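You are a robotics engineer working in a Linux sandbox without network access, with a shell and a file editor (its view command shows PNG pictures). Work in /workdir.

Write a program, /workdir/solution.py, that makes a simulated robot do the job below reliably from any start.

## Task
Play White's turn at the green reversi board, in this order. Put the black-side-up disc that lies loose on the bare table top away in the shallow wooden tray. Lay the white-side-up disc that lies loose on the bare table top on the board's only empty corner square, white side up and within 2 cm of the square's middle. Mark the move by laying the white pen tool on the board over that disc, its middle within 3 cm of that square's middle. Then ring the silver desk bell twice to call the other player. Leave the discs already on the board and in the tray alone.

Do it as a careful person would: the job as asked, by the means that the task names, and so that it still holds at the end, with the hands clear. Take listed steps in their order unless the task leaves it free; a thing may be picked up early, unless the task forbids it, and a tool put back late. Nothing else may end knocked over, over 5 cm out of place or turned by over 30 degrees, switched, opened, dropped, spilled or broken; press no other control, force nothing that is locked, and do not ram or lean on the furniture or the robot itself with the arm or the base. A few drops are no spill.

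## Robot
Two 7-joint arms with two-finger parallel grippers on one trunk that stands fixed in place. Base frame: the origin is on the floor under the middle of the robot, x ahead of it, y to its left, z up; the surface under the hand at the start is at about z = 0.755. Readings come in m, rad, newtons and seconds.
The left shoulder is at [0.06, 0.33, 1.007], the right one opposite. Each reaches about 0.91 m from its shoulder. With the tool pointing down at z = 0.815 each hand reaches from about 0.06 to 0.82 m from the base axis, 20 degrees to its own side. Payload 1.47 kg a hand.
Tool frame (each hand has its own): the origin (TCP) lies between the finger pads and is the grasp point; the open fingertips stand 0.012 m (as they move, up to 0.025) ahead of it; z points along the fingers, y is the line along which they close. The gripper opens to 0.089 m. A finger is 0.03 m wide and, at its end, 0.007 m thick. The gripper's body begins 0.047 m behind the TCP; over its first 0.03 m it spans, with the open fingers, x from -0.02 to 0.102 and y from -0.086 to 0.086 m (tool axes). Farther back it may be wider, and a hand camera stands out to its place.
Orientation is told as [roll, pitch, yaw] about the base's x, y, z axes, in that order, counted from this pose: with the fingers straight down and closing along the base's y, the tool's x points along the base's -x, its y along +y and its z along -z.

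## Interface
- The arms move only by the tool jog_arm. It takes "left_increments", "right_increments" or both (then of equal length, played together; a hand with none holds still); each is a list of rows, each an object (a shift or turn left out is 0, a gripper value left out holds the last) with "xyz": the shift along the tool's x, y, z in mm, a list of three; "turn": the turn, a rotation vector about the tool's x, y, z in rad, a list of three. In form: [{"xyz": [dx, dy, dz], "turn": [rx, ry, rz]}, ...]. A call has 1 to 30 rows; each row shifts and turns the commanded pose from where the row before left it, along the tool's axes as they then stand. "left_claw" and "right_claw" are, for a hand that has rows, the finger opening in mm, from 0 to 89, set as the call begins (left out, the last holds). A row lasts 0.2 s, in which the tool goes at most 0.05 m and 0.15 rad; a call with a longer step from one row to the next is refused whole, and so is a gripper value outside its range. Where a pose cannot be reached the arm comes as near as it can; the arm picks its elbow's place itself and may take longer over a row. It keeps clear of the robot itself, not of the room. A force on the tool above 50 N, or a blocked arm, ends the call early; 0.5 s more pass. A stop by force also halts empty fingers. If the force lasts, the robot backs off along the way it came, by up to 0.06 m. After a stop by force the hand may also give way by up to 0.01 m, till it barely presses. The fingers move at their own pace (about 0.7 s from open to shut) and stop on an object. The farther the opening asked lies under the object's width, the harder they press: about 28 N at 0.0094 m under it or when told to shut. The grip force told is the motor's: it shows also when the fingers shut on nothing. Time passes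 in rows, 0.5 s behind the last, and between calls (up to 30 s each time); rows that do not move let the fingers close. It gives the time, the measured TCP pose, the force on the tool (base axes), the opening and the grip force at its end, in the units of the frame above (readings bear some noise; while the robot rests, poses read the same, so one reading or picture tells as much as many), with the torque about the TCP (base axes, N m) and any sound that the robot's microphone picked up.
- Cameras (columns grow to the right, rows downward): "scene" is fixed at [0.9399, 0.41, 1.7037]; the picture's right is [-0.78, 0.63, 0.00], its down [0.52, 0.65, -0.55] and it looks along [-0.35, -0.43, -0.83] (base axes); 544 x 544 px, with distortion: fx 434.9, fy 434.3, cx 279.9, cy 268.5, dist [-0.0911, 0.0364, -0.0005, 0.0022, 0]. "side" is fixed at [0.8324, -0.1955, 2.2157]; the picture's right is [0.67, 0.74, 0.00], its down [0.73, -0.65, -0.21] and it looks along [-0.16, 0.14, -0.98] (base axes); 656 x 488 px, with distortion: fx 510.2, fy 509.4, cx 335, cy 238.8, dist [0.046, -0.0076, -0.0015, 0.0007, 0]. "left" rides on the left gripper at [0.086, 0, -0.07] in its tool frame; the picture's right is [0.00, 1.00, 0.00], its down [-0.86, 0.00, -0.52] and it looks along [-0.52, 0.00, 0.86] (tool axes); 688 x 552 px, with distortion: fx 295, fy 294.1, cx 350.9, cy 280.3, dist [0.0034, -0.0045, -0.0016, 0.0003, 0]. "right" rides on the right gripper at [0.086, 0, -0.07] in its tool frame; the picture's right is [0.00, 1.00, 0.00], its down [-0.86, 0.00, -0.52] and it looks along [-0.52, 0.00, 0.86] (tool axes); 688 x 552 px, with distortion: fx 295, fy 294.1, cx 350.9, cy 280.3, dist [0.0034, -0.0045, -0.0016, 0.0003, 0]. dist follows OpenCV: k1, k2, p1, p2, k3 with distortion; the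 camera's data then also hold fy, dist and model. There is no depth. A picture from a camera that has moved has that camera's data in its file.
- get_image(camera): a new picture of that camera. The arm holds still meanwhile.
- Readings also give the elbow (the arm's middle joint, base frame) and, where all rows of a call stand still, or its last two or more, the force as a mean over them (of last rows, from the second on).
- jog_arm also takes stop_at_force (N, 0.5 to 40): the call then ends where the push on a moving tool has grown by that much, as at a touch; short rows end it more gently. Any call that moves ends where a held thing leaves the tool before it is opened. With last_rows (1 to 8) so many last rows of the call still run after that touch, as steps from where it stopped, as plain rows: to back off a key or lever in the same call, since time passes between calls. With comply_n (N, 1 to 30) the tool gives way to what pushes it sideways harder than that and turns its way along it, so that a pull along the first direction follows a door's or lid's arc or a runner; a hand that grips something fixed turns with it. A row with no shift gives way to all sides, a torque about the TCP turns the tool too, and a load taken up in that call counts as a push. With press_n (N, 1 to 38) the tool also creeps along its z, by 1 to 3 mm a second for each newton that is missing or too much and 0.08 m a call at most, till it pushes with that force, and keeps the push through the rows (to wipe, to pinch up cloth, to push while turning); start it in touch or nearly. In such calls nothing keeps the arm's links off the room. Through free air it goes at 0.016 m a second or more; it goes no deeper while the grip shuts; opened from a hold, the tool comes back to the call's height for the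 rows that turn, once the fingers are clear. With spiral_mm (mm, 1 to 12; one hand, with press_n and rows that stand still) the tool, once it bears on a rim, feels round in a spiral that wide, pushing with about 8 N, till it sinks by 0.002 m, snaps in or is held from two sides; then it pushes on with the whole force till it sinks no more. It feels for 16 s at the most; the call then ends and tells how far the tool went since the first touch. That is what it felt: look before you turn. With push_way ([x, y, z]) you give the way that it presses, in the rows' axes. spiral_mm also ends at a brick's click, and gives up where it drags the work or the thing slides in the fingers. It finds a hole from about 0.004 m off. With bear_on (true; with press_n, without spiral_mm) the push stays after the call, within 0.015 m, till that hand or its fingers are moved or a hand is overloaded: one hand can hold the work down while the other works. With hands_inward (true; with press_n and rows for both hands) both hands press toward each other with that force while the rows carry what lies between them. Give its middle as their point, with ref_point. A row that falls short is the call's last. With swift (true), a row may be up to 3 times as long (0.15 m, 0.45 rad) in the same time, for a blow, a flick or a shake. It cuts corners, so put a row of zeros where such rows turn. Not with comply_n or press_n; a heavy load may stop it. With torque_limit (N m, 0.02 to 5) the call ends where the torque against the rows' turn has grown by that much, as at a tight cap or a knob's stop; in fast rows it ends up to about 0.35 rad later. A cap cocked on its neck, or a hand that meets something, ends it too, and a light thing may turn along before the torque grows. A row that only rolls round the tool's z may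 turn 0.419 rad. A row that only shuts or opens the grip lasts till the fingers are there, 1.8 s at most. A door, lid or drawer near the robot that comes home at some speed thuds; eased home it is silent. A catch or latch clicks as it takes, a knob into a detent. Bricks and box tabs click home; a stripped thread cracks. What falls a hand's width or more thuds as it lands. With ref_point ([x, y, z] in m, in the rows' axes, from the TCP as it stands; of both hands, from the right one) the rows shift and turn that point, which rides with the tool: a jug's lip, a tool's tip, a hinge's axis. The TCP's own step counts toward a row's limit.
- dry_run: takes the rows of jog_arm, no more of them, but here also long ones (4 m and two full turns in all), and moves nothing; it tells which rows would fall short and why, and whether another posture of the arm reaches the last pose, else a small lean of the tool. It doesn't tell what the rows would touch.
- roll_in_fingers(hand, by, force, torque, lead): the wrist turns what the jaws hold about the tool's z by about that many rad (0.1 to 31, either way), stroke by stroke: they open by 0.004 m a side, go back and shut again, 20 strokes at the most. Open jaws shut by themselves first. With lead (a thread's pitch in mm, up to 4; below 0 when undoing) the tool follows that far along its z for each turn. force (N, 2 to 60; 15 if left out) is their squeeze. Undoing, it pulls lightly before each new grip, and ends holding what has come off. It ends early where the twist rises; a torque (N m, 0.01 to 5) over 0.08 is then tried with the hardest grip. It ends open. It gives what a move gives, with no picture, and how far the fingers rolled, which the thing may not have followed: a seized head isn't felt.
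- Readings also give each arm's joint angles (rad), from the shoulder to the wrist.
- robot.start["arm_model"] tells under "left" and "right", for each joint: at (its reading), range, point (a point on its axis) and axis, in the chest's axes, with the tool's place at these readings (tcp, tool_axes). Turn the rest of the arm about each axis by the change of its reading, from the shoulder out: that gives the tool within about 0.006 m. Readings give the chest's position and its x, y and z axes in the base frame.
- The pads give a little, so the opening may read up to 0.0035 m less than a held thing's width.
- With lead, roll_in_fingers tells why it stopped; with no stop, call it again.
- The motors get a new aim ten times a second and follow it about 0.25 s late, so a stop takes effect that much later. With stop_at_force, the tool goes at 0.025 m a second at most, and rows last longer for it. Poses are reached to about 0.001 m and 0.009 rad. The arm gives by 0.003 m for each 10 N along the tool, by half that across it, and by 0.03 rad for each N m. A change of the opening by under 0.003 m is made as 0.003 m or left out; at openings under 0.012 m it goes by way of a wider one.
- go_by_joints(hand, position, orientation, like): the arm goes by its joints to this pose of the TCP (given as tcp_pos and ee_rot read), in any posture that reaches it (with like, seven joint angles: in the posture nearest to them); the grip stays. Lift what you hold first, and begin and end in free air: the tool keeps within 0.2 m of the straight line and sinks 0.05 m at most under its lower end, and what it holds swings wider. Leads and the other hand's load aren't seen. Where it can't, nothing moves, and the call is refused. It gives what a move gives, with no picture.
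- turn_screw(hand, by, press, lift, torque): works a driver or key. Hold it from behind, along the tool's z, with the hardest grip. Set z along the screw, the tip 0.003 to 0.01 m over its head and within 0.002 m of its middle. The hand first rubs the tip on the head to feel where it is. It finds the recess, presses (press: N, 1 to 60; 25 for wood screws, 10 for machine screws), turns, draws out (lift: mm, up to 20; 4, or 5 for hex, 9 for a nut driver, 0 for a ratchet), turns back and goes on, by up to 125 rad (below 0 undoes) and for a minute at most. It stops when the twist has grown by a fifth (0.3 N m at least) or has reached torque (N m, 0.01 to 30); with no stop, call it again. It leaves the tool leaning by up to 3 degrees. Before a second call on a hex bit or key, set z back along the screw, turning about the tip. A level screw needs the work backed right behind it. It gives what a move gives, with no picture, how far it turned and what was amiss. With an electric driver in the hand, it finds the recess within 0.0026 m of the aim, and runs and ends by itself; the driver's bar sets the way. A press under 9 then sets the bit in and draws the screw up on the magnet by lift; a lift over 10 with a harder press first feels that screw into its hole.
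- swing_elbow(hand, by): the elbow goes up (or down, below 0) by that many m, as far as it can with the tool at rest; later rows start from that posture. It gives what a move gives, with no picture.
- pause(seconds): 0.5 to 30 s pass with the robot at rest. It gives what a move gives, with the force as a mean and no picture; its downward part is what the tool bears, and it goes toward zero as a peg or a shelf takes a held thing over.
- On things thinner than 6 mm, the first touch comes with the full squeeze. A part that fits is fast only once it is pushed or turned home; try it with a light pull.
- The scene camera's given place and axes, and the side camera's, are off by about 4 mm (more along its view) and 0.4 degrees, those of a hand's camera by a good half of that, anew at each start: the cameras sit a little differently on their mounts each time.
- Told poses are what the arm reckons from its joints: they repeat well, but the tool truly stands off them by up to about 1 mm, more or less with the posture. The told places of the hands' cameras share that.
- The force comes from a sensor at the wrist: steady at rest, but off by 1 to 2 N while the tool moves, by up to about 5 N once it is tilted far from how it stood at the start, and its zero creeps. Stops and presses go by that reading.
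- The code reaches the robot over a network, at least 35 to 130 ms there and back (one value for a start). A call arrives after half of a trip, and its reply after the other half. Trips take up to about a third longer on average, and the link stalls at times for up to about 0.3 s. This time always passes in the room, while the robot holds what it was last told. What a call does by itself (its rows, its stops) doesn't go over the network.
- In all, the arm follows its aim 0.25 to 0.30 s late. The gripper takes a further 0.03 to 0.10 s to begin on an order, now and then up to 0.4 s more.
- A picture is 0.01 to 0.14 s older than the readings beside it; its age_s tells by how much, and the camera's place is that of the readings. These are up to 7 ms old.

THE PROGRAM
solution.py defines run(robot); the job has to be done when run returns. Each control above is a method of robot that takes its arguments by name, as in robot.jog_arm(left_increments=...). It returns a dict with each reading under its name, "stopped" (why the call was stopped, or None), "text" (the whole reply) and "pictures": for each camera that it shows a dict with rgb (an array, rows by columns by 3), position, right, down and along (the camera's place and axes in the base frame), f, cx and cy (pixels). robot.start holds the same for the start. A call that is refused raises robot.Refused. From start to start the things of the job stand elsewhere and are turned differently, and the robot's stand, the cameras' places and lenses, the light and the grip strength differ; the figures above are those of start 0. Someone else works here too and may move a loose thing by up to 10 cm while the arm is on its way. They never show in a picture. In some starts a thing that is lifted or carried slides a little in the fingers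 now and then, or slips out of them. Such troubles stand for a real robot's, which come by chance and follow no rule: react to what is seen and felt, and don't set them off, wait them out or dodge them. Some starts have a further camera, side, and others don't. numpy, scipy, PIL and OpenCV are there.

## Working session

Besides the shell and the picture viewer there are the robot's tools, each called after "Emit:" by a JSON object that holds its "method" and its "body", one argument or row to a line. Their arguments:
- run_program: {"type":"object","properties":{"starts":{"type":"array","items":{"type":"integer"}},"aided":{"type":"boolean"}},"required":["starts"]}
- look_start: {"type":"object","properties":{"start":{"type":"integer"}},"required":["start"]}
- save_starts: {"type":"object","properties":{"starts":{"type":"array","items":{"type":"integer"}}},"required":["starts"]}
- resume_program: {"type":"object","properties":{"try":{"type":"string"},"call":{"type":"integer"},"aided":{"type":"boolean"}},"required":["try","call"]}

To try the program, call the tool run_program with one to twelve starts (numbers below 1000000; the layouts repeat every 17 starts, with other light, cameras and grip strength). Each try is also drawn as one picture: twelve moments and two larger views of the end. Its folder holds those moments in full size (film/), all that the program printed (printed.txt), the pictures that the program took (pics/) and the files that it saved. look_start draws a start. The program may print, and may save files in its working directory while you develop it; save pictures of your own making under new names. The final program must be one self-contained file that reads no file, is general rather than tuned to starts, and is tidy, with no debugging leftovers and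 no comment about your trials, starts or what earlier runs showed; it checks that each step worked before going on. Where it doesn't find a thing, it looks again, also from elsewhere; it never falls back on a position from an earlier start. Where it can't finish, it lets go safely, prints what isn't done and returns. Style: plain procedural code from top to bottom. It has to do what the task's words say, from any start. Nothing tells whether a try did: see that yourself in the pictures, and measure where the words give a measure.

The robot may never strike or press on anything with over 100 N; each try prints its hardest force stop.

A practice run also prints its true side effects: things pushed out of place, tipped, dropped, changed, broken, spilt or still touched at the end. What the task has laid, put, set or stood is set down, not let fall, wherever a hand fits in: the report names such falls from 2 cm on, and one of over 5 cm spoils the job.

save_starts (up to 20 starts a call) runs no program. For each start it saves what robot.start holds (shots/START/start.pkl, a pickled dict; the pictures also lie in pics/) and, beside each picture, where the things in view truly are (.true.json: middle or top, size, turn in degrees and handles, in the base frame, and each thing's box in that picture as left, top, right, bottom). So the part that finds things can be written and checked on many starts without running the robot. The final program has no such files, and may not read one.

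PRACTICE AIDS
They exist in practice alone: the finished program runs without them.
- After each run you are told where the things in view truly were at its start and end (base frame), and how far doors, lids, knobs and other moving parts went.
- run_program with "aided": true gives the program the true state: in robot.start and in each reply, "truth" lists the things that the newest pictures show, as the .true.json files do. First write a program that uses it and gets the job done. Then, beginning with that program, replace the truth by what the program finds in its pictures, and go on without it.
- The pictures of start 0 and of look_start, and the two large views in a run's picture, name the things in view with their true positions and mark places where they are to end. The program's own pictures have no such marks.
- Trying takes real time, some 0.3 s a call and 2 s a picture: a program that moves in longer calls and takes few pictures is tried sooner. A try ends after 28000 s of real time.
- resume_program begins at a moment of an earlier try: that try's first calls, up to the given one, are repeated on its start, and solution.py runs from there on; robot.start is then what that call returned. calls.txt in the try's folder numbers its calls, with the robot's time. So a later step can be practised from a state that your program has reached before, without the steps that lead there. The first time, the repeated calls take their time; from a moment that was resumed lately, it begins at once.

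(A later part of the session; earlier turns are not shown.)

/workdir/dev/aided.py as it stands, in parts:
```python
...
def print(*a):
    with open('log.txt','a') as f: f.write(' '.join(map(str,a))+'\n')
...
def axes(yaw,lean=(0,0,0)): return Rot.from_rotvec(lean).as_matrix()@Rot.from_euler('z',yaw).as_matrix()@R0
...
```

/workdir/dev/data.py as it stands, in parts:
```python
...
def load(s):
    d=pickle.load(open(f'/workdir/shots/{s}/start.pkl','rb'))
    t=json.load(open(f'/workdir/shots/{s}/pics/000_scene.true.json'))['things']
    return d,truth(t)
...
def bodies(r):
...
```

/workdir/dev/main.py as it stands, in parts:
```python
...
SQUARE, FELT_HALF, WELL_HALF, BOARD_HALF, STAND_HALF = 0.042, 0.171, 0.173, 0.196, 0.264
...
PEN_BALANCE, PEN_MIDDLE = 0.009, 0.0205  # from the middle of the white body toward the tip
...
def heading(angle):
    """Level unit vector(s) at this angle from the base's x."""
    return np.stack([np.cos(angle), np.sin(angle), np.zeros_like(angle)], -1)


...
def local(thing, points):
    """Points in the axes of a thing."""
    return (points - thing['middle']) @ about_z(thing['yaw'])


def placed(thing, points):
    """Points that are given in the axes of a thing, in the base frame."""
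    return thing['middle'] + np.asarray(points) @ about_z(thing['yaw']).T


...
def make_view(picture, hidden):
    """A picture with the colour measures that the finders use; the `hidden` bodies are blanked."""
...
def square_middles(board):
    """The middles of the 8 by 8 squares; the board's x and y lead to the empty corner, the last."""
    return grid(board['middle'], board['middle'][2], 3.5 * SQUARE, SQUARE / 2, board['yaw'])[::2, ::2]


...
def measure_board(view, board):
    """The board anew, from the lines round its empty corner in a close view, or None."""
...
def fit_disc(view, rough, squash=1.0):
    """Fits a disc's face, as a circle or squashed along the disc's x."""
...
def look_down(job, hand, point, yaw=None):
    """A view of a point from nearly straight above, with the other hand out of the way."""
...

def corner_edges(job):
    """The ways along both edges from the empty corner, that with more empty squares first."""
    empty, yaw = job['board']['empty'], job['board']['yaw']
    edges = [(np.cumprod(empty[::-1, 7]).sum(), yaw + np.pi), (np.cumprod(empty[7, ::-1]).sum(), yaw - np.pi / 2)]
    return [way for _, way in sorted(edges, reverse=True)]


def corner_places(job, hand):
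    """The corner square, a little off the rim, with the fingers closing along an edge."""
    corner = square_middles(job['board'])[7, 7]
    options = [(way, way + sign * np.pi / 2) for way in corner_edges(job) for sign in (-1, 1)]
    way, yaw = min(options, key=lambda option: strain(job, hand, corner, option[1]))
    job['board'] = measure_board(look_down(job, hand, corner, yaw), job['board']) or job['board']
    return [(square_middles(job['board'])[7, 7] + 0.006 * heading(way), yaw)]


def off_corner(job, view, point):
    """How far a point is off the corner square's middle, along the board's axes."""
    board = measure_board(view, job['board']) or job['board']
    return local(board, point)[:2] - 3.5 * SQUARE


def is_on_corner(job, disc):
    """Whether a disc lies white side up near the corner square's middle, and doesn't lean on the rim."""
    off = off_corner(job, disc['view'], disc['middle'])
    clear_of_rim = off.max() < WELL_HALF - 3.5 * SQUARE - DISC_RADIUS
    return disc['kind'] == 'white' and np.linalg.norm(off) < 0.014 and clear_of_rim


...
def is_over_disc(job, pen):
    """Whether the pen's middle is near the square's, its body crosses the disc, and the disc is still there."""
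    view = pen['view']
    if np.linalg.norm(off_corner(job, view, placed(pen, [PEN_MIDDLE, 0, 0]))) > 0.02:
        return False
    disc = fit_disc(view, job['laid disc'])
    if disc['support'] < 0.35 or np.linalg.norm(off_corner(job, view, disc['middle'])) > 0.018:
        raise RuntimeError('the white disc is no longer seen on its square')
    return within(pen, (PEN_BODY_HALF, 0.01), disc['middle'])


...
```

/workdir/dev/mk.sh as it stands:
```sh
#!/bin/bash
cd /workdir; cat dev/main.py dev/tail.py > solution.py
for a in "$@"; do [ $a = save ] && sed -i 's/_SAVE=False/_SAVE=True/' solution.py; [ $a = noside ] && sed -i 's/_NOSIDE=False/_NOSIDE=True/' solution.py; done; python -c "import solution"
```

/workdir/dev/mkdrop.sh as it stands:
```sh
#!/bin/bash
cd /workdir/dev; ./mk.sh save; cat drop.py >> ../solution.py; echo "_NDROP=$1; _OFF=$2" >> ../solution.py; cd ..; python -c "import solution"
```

```bash
cd /workdir; awk '$1>112 && $1<143' runs/021_start126/log.txt | cut -c1-220; echo; awk '$1>165' runs/021_start126/log.txt | grep -v " pic " | cut -c1-200 | head -90
```

```text
 112.1    jog right 5 [0.4246, 0.0327, 0.7794] [-0.002, 0.0, -1.573] w 0.0499 g 0.1 q7 -0.778  
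 112.1    pic 35 right
 112.1 still_there . right <white [0.4241, 0.0322, 0.7243] yaw=0.000 s=1.00> -> True
 115.5    jog right 15 [0.4242, 0.0327, 0.7474] [-0.002, 0.0, -1.573] w 0.0499 g 0.1 q7 -0.773  stopped in row 13 (right hand): the force on the tool changed by as much as was asked; the
 115.5 feel_down . right [0.4241, 0.0322, 0.7243] 0.7243 -> 0.7244
 115.5    pic 36 right
 115.5 still_there . right <white [0.4241, 0.0322, 0.7243] yaw=0.000 s=1.00> -> True
 116.5    jog right 1 [0.4239, 0.0328, 0.7504] [0.0, 0.0, -1.573] w 0.0499 g 0.0 q7 -0.773  
 117.5    jog right 1 [0.4246, 0.0319, 0.7503] [-0.002, 0.0, -1.573] w 0.0339 g 24.9 q7 -0.775  
 118.5    jog right 1 [0.4242, 0.0316, 0.7621] [-0.002, 0.0, -1.573] w 0.0339 g 25.3 q7 -0.775  
 118.5 pick_up . right <white [0.4241, 0.0322, 0.7243] yaw=0.000 s=1.00> -1.5702 0.0000 True -> True
 121.8    jog right 13 [0.6071, -0.1011, 0.8253] [0.0, 0.002, -1.571] w 0.0 g 17.9 q7 -1.187  stopped in row 13 (right hand): the held thing left the tool; the commanded pose is now th
 121.8 carry . right white [0.6078, -0.1019, 0.7819] -1.5716 -> False
 123.2    jog right 3 [0.607, -0.1007, 0.9455] [0.004, 0.002, -1.571] w 0.0 g 17.8 q7 -1.178  
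 124.5    jog right 1 [0.6071, -0.1272, 0.9443] [0.0, 0.0, -1.571] w 0.0887 g 0.0 q7 -1.222  
 124.5    pic 37 right
 124.5       TRUTH white [0.588, -0.096, 0.784] yaw -80.0 tilt 10
 124.5 observe . . <white [0.6071, -0.1011, 0.8253] yaw=0.000 s=0.00> -> <white [0.5869, -0.0971, 0.7779] yaw=-0.000 s=1.00>
 125.5    jog right 1 [0.5872, -0.1235, 0.9436] [0.0, -0.002, -1.571] w 0.0887 g 0.0 q7 -1.201  
 125.5    pic 38 right
 125.5 observe . . <white [0.5869, -0.0971, 0.7779] yaw=-0.000 s=1.00> -> <white [0.5876, -0.0973, 0.7779] yaw=-0.000 s=1.00>
 125.5 find . white right [0.6071, -0.1011, 0.8253] -> <white [0.5876, -0.0973, 0.7779] yaw=-0.000 s=1.00>
 125.5 plan_grasp . right <white [0.5876, -0.0973, 0.7779] yaw=-0.000 s=1.00> [] -> [-1.5710,0.0000,-0.0123]
 125.5 measure_board . <board [0.7488, -0.2489, 0.7819] yaw=1.571 s=0.00> -> <board [0.749, -0.2491, 0.7821] yaw=1.570 s=0.00>
 125.5 off_corner . . [0.5876, -0.0973, 0.7779] -> [0.0046, 0.0144]
 125.5 is_on_corner . <white [0.5876, -0.0973, 0.7779] yaw=-0.000 s=1.00> -> False
 125.5 plan_grasp . right <white [0.5876, -0.0973, 0.7779] yaw=-0.000 s=1.00> [] -> [-1.5710,0.0000,-0.0123]
 126.8    jog right 1 [0.5874, -0.1232, 0.9441] [0.0, 0.0, -1.571] w 0.0887 g 0.1 q7 -1.201  
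 126.8    pic 39 right
 126.8 observe . . <white [0.5876, -0.0973, 0.7779] yaw=-0.000 s=1.00> -> <white [0.5876, -0.0975, 0.7779] yaw=-0.000 s=1.00>
 128.3    jog right 3 [0.5875, -0.0964, 0.8336] [0.0, 0.0, -1.571] w 0.0499 g 0.0 q7 -1.152  
 128.3    pic 40 right
 128.3 still_there . right <white [0.5876, -0.0975, 0.7779] yaw=-0.000 s=1.00> -> True
 131.6    jog right 15 [0.5869, -0.0967, 0.8015] [-0.002, 0.0, -1.571] w 0.0499 g 0.6 q7 -1.148  stopped in row 13 (right hand): the force on the tool changed by as much as was asked; the
 131.6 feel_down . right [0.5876, -0.0975, 0.7779] 0.7779 -> 0.7785
 131.6    pic 41 right
 131.6 still_there . right <white [0.5876, -0.0975, 0.7779] yaw=-0.000 s=1.00> -> True
 132.6    jog right 1 [0.588, -0.0982, 0.805] [-0.002, 0.0, -1.571] w 0.0499 g 1.4 q7 -1.152  
 133.6    jog right 1 [0.5878, -0.0972, 0.8064] [-0.004, 0.002, -1.573] w 0.0339 g 24.9 q7 -1.152  
 134.4    jog right 1 [0.5876, -0.0982, 0.8164] [-0.002, 0.0, -1.571] w 0.0339 g 25.3 q7 -1.152  
 134.4 pick_up . right <white [0.5876, -0.0975, 0.7779] yaw=-0.000 s=1.00> -1.5710 0.0000 True -> True
 135.7    jog right 3 [0.6081, -0.1023, 0.826] [-0.002, 0.002, -1.571] w 0.0339 g 25.2 q7 -1.173  
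 135.7 carry . right white [0.6078, -0.1019, 0.7819] -1.5716 -> True
 137.9    jog right 12 [0.6086, -0.1023, 0.8073] [-0.004, 0.002, -1.571] w 0.0339 g 25.7 q7 -1.171  stopped in row 8 (right hand): the force on the tool changed by as much as was asked; the 
 137.9 feel_down . right [0.6079, -0.102, 0.8253] 0.7779 -> 0.7826
 138.9    jog right 1 [0.6085, -0.1023, 0.8072] [-0.004, 0.002, -1.571] w 0.0389 g 0.0 q7 -1.171  
 140.4    jog right 4 [0.6067, -0.1018, 0.9442] [0.003, 0.003, -1.572] w 0.0389 g 0.0 q7 -1.168  
 141.9    jog right 1 [0.6081, -0.1281, 0.9446] [0.004, 0.0, -1.569] w 0.0887 g 0.0 q7 -1.211  
 141.9    pic 42 right
 141.9       TRUTH white [0.61, -0.1, 0.781] yaw -82.0 tilt 0
 141.9       TRUTH square [0.612, -0.103, 0.778] yaw -91.0 tilt None
 141.9       TRUTH board [0.756, -0.252, 0.769] yaw -91.0 tilt 0
 141.9 observe . . <white [0.6086, -0.1023, 0.8073] yaw=0.000 s=0.00> -> <white [0.6094, -0.1001, 0.7779] yaw=0.000 s=1.00>
 142.8    jog right 1 [0.6089, -0.1249, 0.9445] [0.004, 0.0, -1.569] w 0.0887 g 0.1 q7 -1.208  
 142.8    pic 43 right
 142.8 observe . . <white [0.6094, -0.1001, 0.7779] yaw=0.000 s=1.00> -> <white [0.6094, -0.1001, 0.7779] yaw=0.000 s=1.00>
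 142.8 find . white right [0.6086, -0.1023, 0.8073] -> <white [0.6094, -0.1001, 0.7779] yaw=0.000 s=1.00>
 142.8 measure_board . <board [0.7488, -0.2489, 0.7819] yaw=1.571 s=0.00> -> <board [0.7551, -0.2508, 0.7822] yaw=1.554 s=0.00>
 142.8 off_corner . . [0.6094, -0.1001, 0.7779] -> [0.0012, 0.0013]
 142.8 is_on_corner . <white [0.6094, -0.1001, 0.7779] yaw=0.000 s=1.00> -> True

 166.8    jog right 15 [0.3405, 0.0296, 0.7499] [-0.002, 0.004, -1.588] w 0.0281 g 0.0 q7 -0.534  stopped in row 13 (right hand): the force on the tool changed by as much as was asked; the
 166.8 feel_down . right [0.3403, 0.0286, 0.7244] 0.7244 -> 0.7249
 166.8 still_there . right <pen [0.3404, 0.0376, 0.7244] yaw=4.696 s=1.00> -> True
 167.7    jog right 1 [0.3399, 0.0282, 0.7509] [0.002, -0.003, -1.588] w 0.0281 g 0.0 q7 -0.524  
 168.8    jog right 1 [0.3399, 0.0282, 0.7509] [0.002, -0.005, -1.588] w 0.0128 g 24.5 q7 -0.524  
 169.6    jog right 1 [0.3403, 0.028, 0.7628] [0.002, -0.005, -1.588] w 0.0128 g 25.0 q7 -0.536  
 169.6 pick_up . right <pen [0.3404, 0.0376, 0.7244] yaw=4.696 s=1.00> 4.6966 0.0000 True -> True
 171.1    jog right 16 [0.397, 0.0041, 0.7766] [0.0, -0.005, -1.588] w 0.0 g 19.1 q7 -0.679  stopped in row 5 (right hand): the held thing left the tool; the commanded pose is now the
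 172.9    jog right 6 [0.6097, -0.09, 0.8251] [-0.006, 0.004, -1.571] w 0.0 g 19.8 q7 -1.103  
 172.9 DROP pen end
 174.0    jog right 1 [0.6097, -0.0899, 0.8256] [-0.004, 0.002, -1.571] w 0.0159 g 0.1 q7 -1.101  
 174.8    jog right 1 [0.6097, -0.09, 0.8256] [-0.004, 0.002, -1.571] w 0.0159 g 0.1 q7 -1.101  
 175.7    jog right 1 [0.6088, -0.0902, 0.8554] [0.005, -0.003, -1.571] w 0.0159 g 0.0 q7 -1.098  
 176.7    jog right 1 [0.6091, -0.0901, 0.856] [0.005, -0.003, -1.571] w 0.0 g 20.6 q7 -1.098  
 176.7 carry . right pen [0.6018, -0.0844, 0.7819] 4.7125 -> False
 177.9    jog right 3 [0.6089, -0.0898, 0.9447] [0.005, -0.003, -1.571] w 0.0 g 20.3 q7 -1.108  
 179.3    jog right 1 [0.6091, -0.1159, 0.9449] [0.0, 0.0, -1.569] w 0.0887 g 0.1 q7 -1.161  
 179.3       TRUTH pen [0.366, 0.006, 0.73] yaw -90.0 tilt 0
 179.3 observe . . <pen [0.6094, -0.09, 0.8557] yaw=0.000 s=0.00> -> None
 182.3    jog right 10 [0.6857, -0.0988, 0.9455] [0.0, -0.002, -2.786] w 0.0887 g 0.0 q7 -0.014  
 182.3 observe . . <pen [0.7094, -0.09, 0.8557] yaw=0.000 s=0.00> -> None
 184.4    jog right 5 [0.5342, -0.0128, 0.9448] [0.0, 0.002, -2.784] w 0.0887 g 0.2 q7 0.236  
 184.4 observe . . <pen [0.5594, -0.0034, 0.8557] yaw=0.000 s=0.00> -> None
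 186.2    jog right 5 [0.5346, -0.1856, 0.9452] [-0.001, 0.002, -2.784] w 0.0887 g 0.1 q7 -0.073  
 186.2 observe . . <pen [0.5594, -0.1766, 0.8557] yaw=0.000 s=0.00> -> None
 189.1    jog right 10 [0.3392, -0.5197, 0.9796] [-0.003, 0.003, -2.784] w 0.0887 g 0.0 q7 -0.688  
 196.3    jog right 14 [0.3398, 0.017, 0.9454] [0.0, 0.0, -2.786] w 0.0887 g 0.1 q7 0.513  
 196.3 observe . . <pen [0.363, 0.027, 0.7249] yaw=1.571 s=0.00> -> <pen [0.361, 0.027, 0.7249] yaw=4.712 s=1.00>
 198.1    jog right 1 [0.337, 0.0181, 0.9455] [0.0, 0.0, -2.784] w 0.0887 g 0.0 q7 0.518  
 198.1 observe . . <pen [0.361, 0.027, 0.7249] yaw=4.712 s=1.00> -> <pen [0.3611, 0.026, 0.7249] yaw=4.711 s=1.00>
 198.1 find . pen right [0.6094, -0.09, 0.8557] -> <pen [0.3611, 0.026, 0.7249] yaw=4.711 s=1.00>
 198.1 plan_grasp . right <pen [0.3611, 0.026, 0.7249] yaw=4.711 s=1.00> [] -> [4.7107,0.0000,0.0833]
 198.1 plan_grasp . right <pen [0.3611, 0.026, 0.7249] yaw=4.711 s=1.00> [] -> [4.7107,0.0000,0.0833]
 201.1    jog right 9 [0.3614, 0.0003, 0.9452] [-0.002, 0.002, -1.574] w 0.0887 g 0.0 q7 -0.754  
 201.1 observe . . <pen [0.3611, 0.026, 0.7249] yaw=4.711 s=1.00> -> <pen [0.3613, 0.027, 0.7249] yaw=4.710 s=1.00>
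 202.9    jog right 5 [0.3607, 0.0181, 0.7796] [0.0, 0.0, -1.574] w 0.0284 g 0.1 q7 -0.579  
 202.9 still_there . right <pen [0.3613, 0.027, 0.7249] yaw=4.710 s=1.00> -> True
 206.1    jog right 14 [0.3605, 0.0179, 0.7497] [0.002, 0.002, -1.574] w 0.0284 g 0.1 q7 -0.543  stopped in row 12 (right hand): the force on the tool changed by as much as was asked; the
 206.1 feel_down . right [0.3613, 0.018, 0.7249] 0.7249 -> 0.7247
 206.1 still_there . right <pen [0.3613, 0.027, 0.7249] yaw=4.710 s=1.00> -> True
 207.1    jog right 1 [0.3614, 0.0182, 0.7507] [0.003, 0.002, -1.574] w 0.0284 g 0.0 q7 -0.545  
 208.1    jog right 1 [0.3612, 0.0181, 0.751] [-0.002, -0.002, -1.574] w 0.0125 g 25.0 q7 -0.548  
 208.9    jog right 1 [0.3615, 0.0179, 0.7625] [-0.002, -0.002, -1.574] w 0.0125 g 25.0 q7 -0.562  
 208.9 pick_up . right <pen [0.3613, 0.027, 0.7249] yaw=4.710 s=1.00> 4.7107 0.0000 True -> True
 212.6    jog right 15 [0.603, -0.0849, 0.8247] [-0.003, -0.002, -1.574] w 0.0125 g 25.0 q7 -1.044  
 212.6 carry . right pen [0.6018, -0.0844, 0.7819] 4.7125 -> True
 214.7    jog right 12 [0.6029, -0.084, 0.811] [-0.002, -0.002, -1.574] w 0.0125 g 24.9 q7 -1.038  stopped in row 7 (right hand): the force on the tool changed by as much as was asked; the 
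 214.7 feel_down . right [0.6021, -0.0846, 0.8255] 0.7784 -> 0.7860
 216.1    jog right 1 [0.6029, -0.084, 0.811] [-0.002, -0.002, -1.574] w 0.0177 g 0.2 q7 -1.038  
 217.5    jog right 4 [0.6024, -0.0846, 0.9446] [-0.002, 0.0, -1.574] w 0.0177 g 0.0 q7 -1.068  
 218.9    jog right 1 [0.6024, -0.1098, 0.9451] [-0.002, 0.0, -1.573] w 0.0884 g 0.1 q7 -1.114  
 218.9       TRUTH pen [0.607, -0.097, 0.79] yaw -90.0 tilt 1
 218.9 observe . . <pen [0.6029, -0.084, 0.811] yaw=0.000 s=0.00> -> <pen [0.6018, -0.076, 0.7844] yaw=4.708 s=0.81>
 220.0    jog right 1 [0.6019, -0.1026, 0.945] [-0.002, -0.002, -1.573] w 0.0884 g 0.2 q7 -1.1  
 220.0 observe . . <pen [0.6018, -0.076, 0.7844] yaw=4.708 s=0.81> -> <pen [0.6018, -0.0771, 0.7844] yaw=4.709 s=0.81>
 220.0 find . pen right [0.6029, -0.084, 0.811] -> <pen [0.6018, -0.0771, 0.7844] yaw=4.709 s=0.81>
 220.0 measure_board . <board [0.7488, -0.2489, 0.7819] yaw=1.571 s=0.00> -> None
 220.0 off_corner . . [0.6018, -0.0976, 0.7844] -> [0.0043, 0.0]
 220.0 measure_board . <board [0.7488, -0.2489, 0.7819] yaw=1.571 s=0.00> -> None
 220.0 off_corner . . [0.6105, -0.1004, 0.7779] -> [0.0015, -0.0087]
 220.0 is_over_disc . <pen [0.6018, -0.0771, 0.7844] yaw=4.709 s=0.81> -> True
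 223.9    jog right 13 [0.3404, -0.5204, 0.9807] [0.002, 0.002, -1.57] w 0.0884 g 0.0 q7 -2.042  
 227.6    jog left 14 [0.7106, 0.13, 0.945] [-0.002, -0.005, 2.845] w 0.0887 g 0.0 q7 -0.009  
 227.6 observe . . <bell [0.7415, 0.1212, 0.728] yaw=0.000 s=0.00> -> <bell [0.7385, 0.1194, 0.7249] yaw=0.000 s=0.72>
 229.3    jog left 1 [0.7101, 0.1289, 0.946] [0.005, 0.002, 2.838] w 0.0887 g 0.1 q7 -0.016  
 229.3 observe . . <bell [0.7385, 0.1194, 0.7249] yaw=0.000 s=0.72> -> <bell [0.7384, 0.1193, 0.7249] yaw=0.000 s=0.72>
 229.3 find . bell left [0.7415, 0.1212, 0.728] -> <bell [0.7384, 0.1193, 0.7249] yaw=0.000 s=0.72>
 230.9    jog left 1 [0.7097, 0.1285, 0.946] [0.002, 0.084, 2.838] w 0.0 g 18.3 q7 -0.016  
 232.9    jog left 3 [0.7365, 0.12, 0.8303] [0.002, 0.084, 2.838] w 0.0 g 18.8 q7 -0.016  
 236.6    jog left 16 [0.7366, 0.1206, 0.8058] [0.0, 0.084, 2.838] w 0.0 g 19.1 q7 -0.016 click stopped in row 16 (left hand): the force on the tool changed by as much as was asked; the 
 238.2    jog left 1 [0.7357, 0.1199, 0.8267] [0.002, 0.085, 2.847] w 0.0 g 18.8 q7 -0.005  
 241.6    jog left 15 [0.7353, 0.1206, 0.8058] [0.002, 0.087, 2.847] w 0.0 g 19.2 q7 -0.005 click stopped in row 14 (left hand): the force on the tool changed by as much as was asked; the 
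 242.6    jog left 1 [0.7358, 0.1197, 0.8285] [0.002, 0.087, 2.838] w 0.0 g 18.7 q7 -0.012  
 243.6    jog left 2 [0.7366, 0.1196, 0.8725] [-0.005, 0.082, 2.836] w 0.0 g 19.6 q7 -0.009  
 244.8    jog left 2 [0.7359, 0.1193, 0.9447] [-0.005, 0.082, 2.838] w 0.0 g 18.3 q7 -0.007  
 249.3    jog left 15 [0.3425, 0.5204, 0.9809] [-0.004, 0.0, 2.833] w 0.0884 g 0.0 q7 -0.723  
```

```bash
cd /workdir; grep -n "q7 -\?2\.[6-9]" -B4 -A2 runs/021_start133/log.txt | cut -c1-200 | head -60; python - <<'E'
import pickle
d=pickle.load(open('shots/0/start.pkl','rb'))
m=d['arm_model']['right']
print({k:(v if k!='joints' else [(j['range']) for j in v]) for k,v in m.items()} if isinstance(m,dict) else m)
E
```

```text
2-   0.0 spot_board . -> None
3-   0.0 spot_board . -> None
4-   0.0 spot_board . -> <board [0.7965, -0.2925, 0.7689] yaw=1.571 s=0.00>
5-   3.5    jog left 11 [0.3389, 0.5202, 0.9796] [0.002, 0.001, 1.396] w 0.0888 g 0.0 q7 -2.07  
6:   5.9    jog right 8 [0.7128, -0.2102, 0.9371] [-0.002, 0.005, -0.316] w 0.0888 g 0.1 q7 -2.923  
7-   5.9    pic 1 right
8-   5.9       TRUTH black [0.435, 0.081, 0.728] yaw 73.0 tilt 0
{'at': [-0.21642, 0.38589, 0.7648, 1.67499, -0.28431, 1.1952, -2.5241], 'range': [[-3.05433, 3.05433], [-2.02458, 2.05949], [-3.05433, 3.05433], [-0.05236, 3.15905], [-3.05433, 3.05433], [-1.65806, 3.10669], [-3.05433, 3.05433]], 'point': [[0.06, -0.33, 0.0], [0.06, -0.33, 0.0], [0.1677, -0.3537, 0.2714], [0.2098, -0.3257, 0.2572], [0.5045, -0.1433, 0.2009], [0.5045, -0.1433, 0.2009], [0.5666, -0.0993, 0.1039]], 'axis': [[0.0, 0.0, 1.0], [0.2147, 0.9767, 0.0], [0.3677, -0.0808, 0.9264], [-0.4716, 0.8424, 0.2607], [0.7589, 0.5383, -0.3665], [-0.5786, 0.8156, -0.0003], [0.0006, 0.0, -1.0]], 'slides': [False, False, False, False, False, False, False], 'tcp':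 [0.5667, -0.0993, -0.0459], 'tool_axes': [[-1.0, 0.0004, -0.0006], [0.0004, 1.0, 0.0], [0.0006, 0.0, -1.0]]}
```

```bash
cd /workdir/dev; python - <<'E'
s=open('main.py').read()
def rep(a,b):
    global s
    assert s.count(a)==1,(s.count(a),a); s=s.replace(a,b)
rep("""    job['board'] = measure_board(look_down(job, hand, corner, yaw), job['board']) or job['board']
    return [(square_middles(job['board'])[7, 7] + 0.006 * heading(way), yaw)]


def off_corner(job, view, point):
    \"\"\"How far a point is off the corner square's middle, along the board's axes.\"\"\"
    board = measure_board(view, job['board']) or job['board']
    return local(board, point)[:2] - 3.5 * SQUARE
""","""    update_board(job, look_down(job, hand, corner, yaw))
    return [(square_middles(job['board'])[7, 7] + 0.006 * heading(way), yaw)]


def off_corner(job, point):
    \"\"\"How far a point is off the corner square's middle, along the board's axes.\"\"\"
    return local(job['board'], point)[:2] - 3.5 * SQUARE
""")
rep("""def corner_edges(job):
""","""def update_board(job, view):
    job['board'] = measure_board(view, job['board']) or job['board']


def corner_edges(job):
""")
rep("""    off = off_corner(job, disc['view'], disc['middle'])
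""","""    update_board(job, disc['view'])
    off = off_corner(job, disc['middle'])
""")
rep("""    view = pen['view']
    if np.linalg.norm(off_corner(job, view, placed(pen, [PEN_MIDDLE, 0, 0]))) > 0.02:
        return False
    disc = fit_disc(view, job['laid disc'])
    if disc['support'] < 0.35 or np.linalg.norm(off_corner(job, view, disc['middle'])) > 0.018:
""","""    update_board(job, pen['view'])
    if np.linalg.norm(off_corner(job, placed(pen, [PEN_MIDDLE, 0, 0]))) > 0.02:
        return False
    disc = fit_disc(pen['view'], job['laid disc'])
    if disc['support'] < 0.35 or np.linalg.norm(off_corner(job, disc['middle'])) > 0.018:
""")
open('main.py','w').write(s)
E
awk 'length>120' main.py; grep -h "measure_board" ../runs/01[2-9]_*/log.txt ../runs/02*/log.txt | python -c "
import sys,re,json,numpy as np
d=[];n=0
for l in sys.stdin:
    m=re.findall(r'<board (\[.*?\]) yaw=(\S+)',l)
    if len(m)<2: n+=1; continue
    if float(l.split()[0])<20: continue
    a,b=[np.r_[json.loads(x[0]),float(x[1])] for x in m]; d.append(b-a)
d=np.array(d); print(len(d),n); print(np.quantile(abs(d),[.5,.9,.99,1],axis=0).round(4))"
```

```text
185 9
[[0.0003 0.0005 0.0003 0.001 ]
 [0.0023 0.0019 0.0008 0.002 ]
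 [0.0037 0.0034 0.0011 0.0052]
 [0.0063 0.0042 0.0022 0.017 ]]
```

```bash
cd /workdir; grep -h "measure_board.*None" runs/01[2-9]_*/log.txt runs/02*/log.txt -H | cut -c1-120; grep -B3 "220.0 observe" runs/021_start126/log.txt | grep pic; cat > dev/t_mb.py <<'E'
from harness import *
from data import bodies
import inspect as I
print(I.getsource(bodies))
E
cd dev; python t_mb.py
```

```text
runs/015_start121/log.txt:   4.9 measure_board . <board [0.7275, -0.1965, 0.7641] yaw=1.571 s=0.00> -> None
runs/016_start122/log.txt: 192.9 measure_board . <board [0.7511, -0.2495, 0.7791] yaw=1.572 s=0.00> -> None
runs/016_start124/log.txt: 195.5 measure_board . <board [0.7995, -0.2019, 0.7805] yaw=1.569 s=0.00> -> None
runs/017_start120/log.txt: 199.7 measure_board . <board [0.75, -0.2005, 0.7767] yaw=1.570 s=0.00> -> None
runs/017_start121/log.txt:   5.5 measure_board . <board [0.7275, -0.1965, 0.7641] yaw=1.571 s=0.00> -> None
runs/017_start126/log.txt: 175.2 measure_board . <board [0.7487, -0.2487, 0.7824] yaw=1.569 s=0.00> -> None
runs/018_start121/log.txt:   5.2 measure_board . <board [0.7275, -0.1965, 0.7641] yaw=1.571 s=0.00> -> None
runs/021_start126/log.txt: 220.0 measure_board . <board [0.7488, -0.2489, 0.7819] yaw=1.571 s=0.00> -> None
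runs/021_start126/log.txt: 220.0 measure_board . <board [0.7488, -0.2489, 0.7819] yaw=1.571 s=0.00> -> None
 220.0    pic 69 right
def bodies(r):
    out=[]
    for h in('left','right'):
        pos=np.array(r[h+'_tcp_pos']); R=Rotation.from_euler('xyz',r[h+'_ee_rot']).as_matrix()@R0; w=r[h+'_width']; t=tip(w); o=[]
        for s in(-1,1):
            pad=[(x,s*(w/2+y),t+z) for x in(-.016,.016) for y,z in((-.001,.001),(.008,.001),(-.001,-.045),(.018,-.045))]
            link=[(x,s*y,z) for x in(-.016,.016) for y,z in((w/2-.001,t-.040),(w/2+.020,t-.036),(.004,-.055),(.07,-.06))]
            o+= [pad,link]
        o.append([(x,y,-.046) for x in(-.02,.028) for y in(-.08,.08)])
        out+=[pos+np.array(b)@R.T for b in o]
    return out
```

```bash
cd /workdir/dev; cat > t_mb.py <<'E'
from harness import *
from data import bodies
import re,json
ims=[]
for run,t in (('016_start122','192.9'),('016_start124','195.5'),('017_start120','199.7'),('017_start126','175.2'),('021_start126','220.0'),('018_start121','5.2')):
    L=open(f'/workdir/runs/{run}/log.txt').read().split('\n')
    i=[k for k,l in enumerate(L) if l.split()[:2]==[t,'measure_board']][0]
    m=re.search(r'<board (\[.*?\]) yaw=(\S+)',L[i]); board={'kind':'board','middle':np.array(json.loads(m[1])),'yaw':float(m[2])}
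    n=[int(l.split()[2]) for l in L[:i] if ' pic ' in l][-1]
    d=pickle.load(open(glob.glob(f'/workdir/runs/{run}/p{n:02d}_x*')[0],'rb'))
    v=make_view(d['pic'],bodies(d['reading']))
    print(run,n,measure_board(v,board), measure_board(v,dict(board,middle=np.array([0.7551,-0.2508,0.7822]),yaw=1.554)) if run[:3]=='021' else '')
    ims.append(cv2.resize(d['pic']['rgb'],None,fx=.7,fy=.7))
cv2.imwrite('/workdir/v.png',np.vstack([np.hstack(ims[:3]),np.hstack(ims[3:])])[...,::-1])
E
python t_mb.py
```

```text
016_start122 43 None 
016_start124 42 None 
017_start120 42 None 
017_start126 39 None 
021_start126 69 None None
018_start121 1 None 
```

View /workdir/v.png

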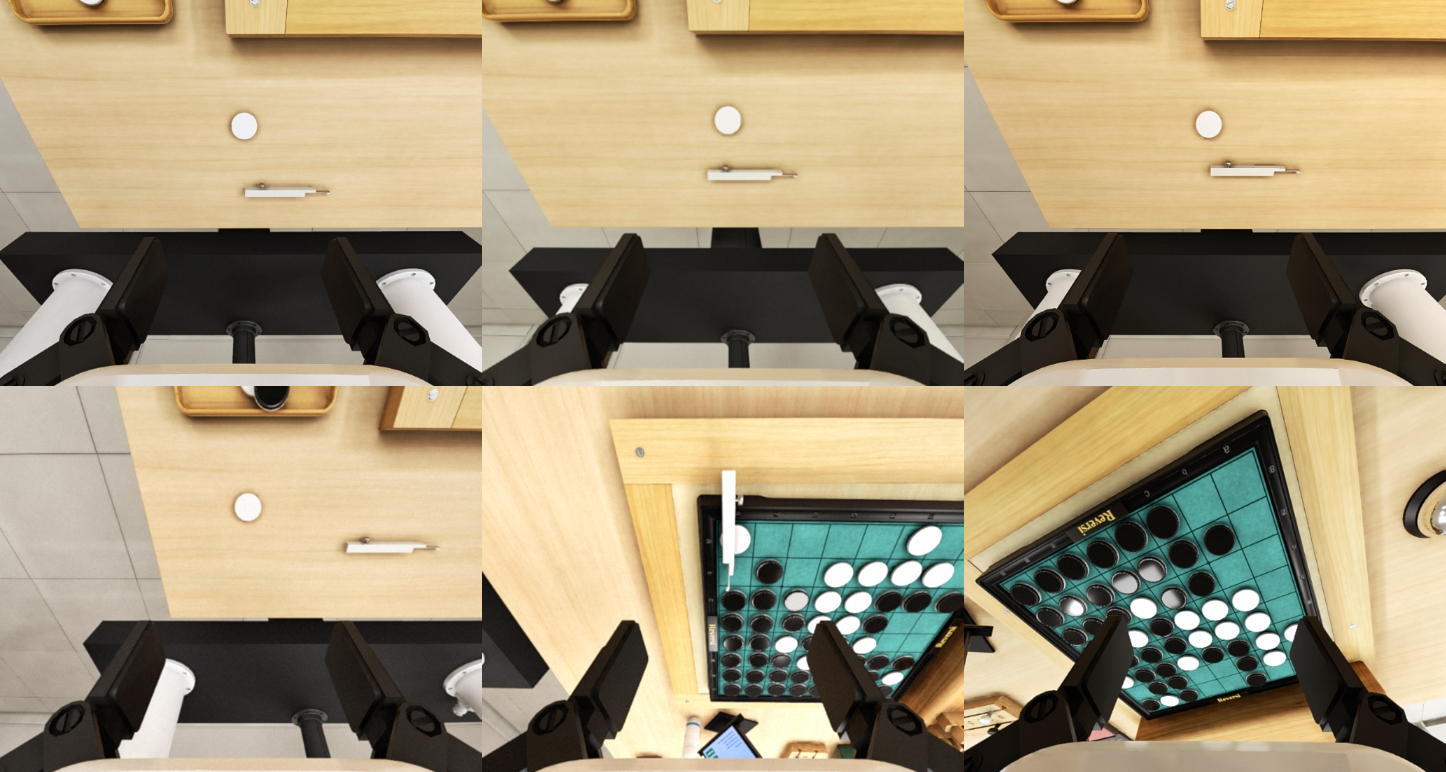

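```bash
cd /workdir/dev; ./mkdrop.sh "{'black':0,'white':0,'pen':1}" "{'pen':(-0.03,0.10)}"
```

```text
(no output)
```

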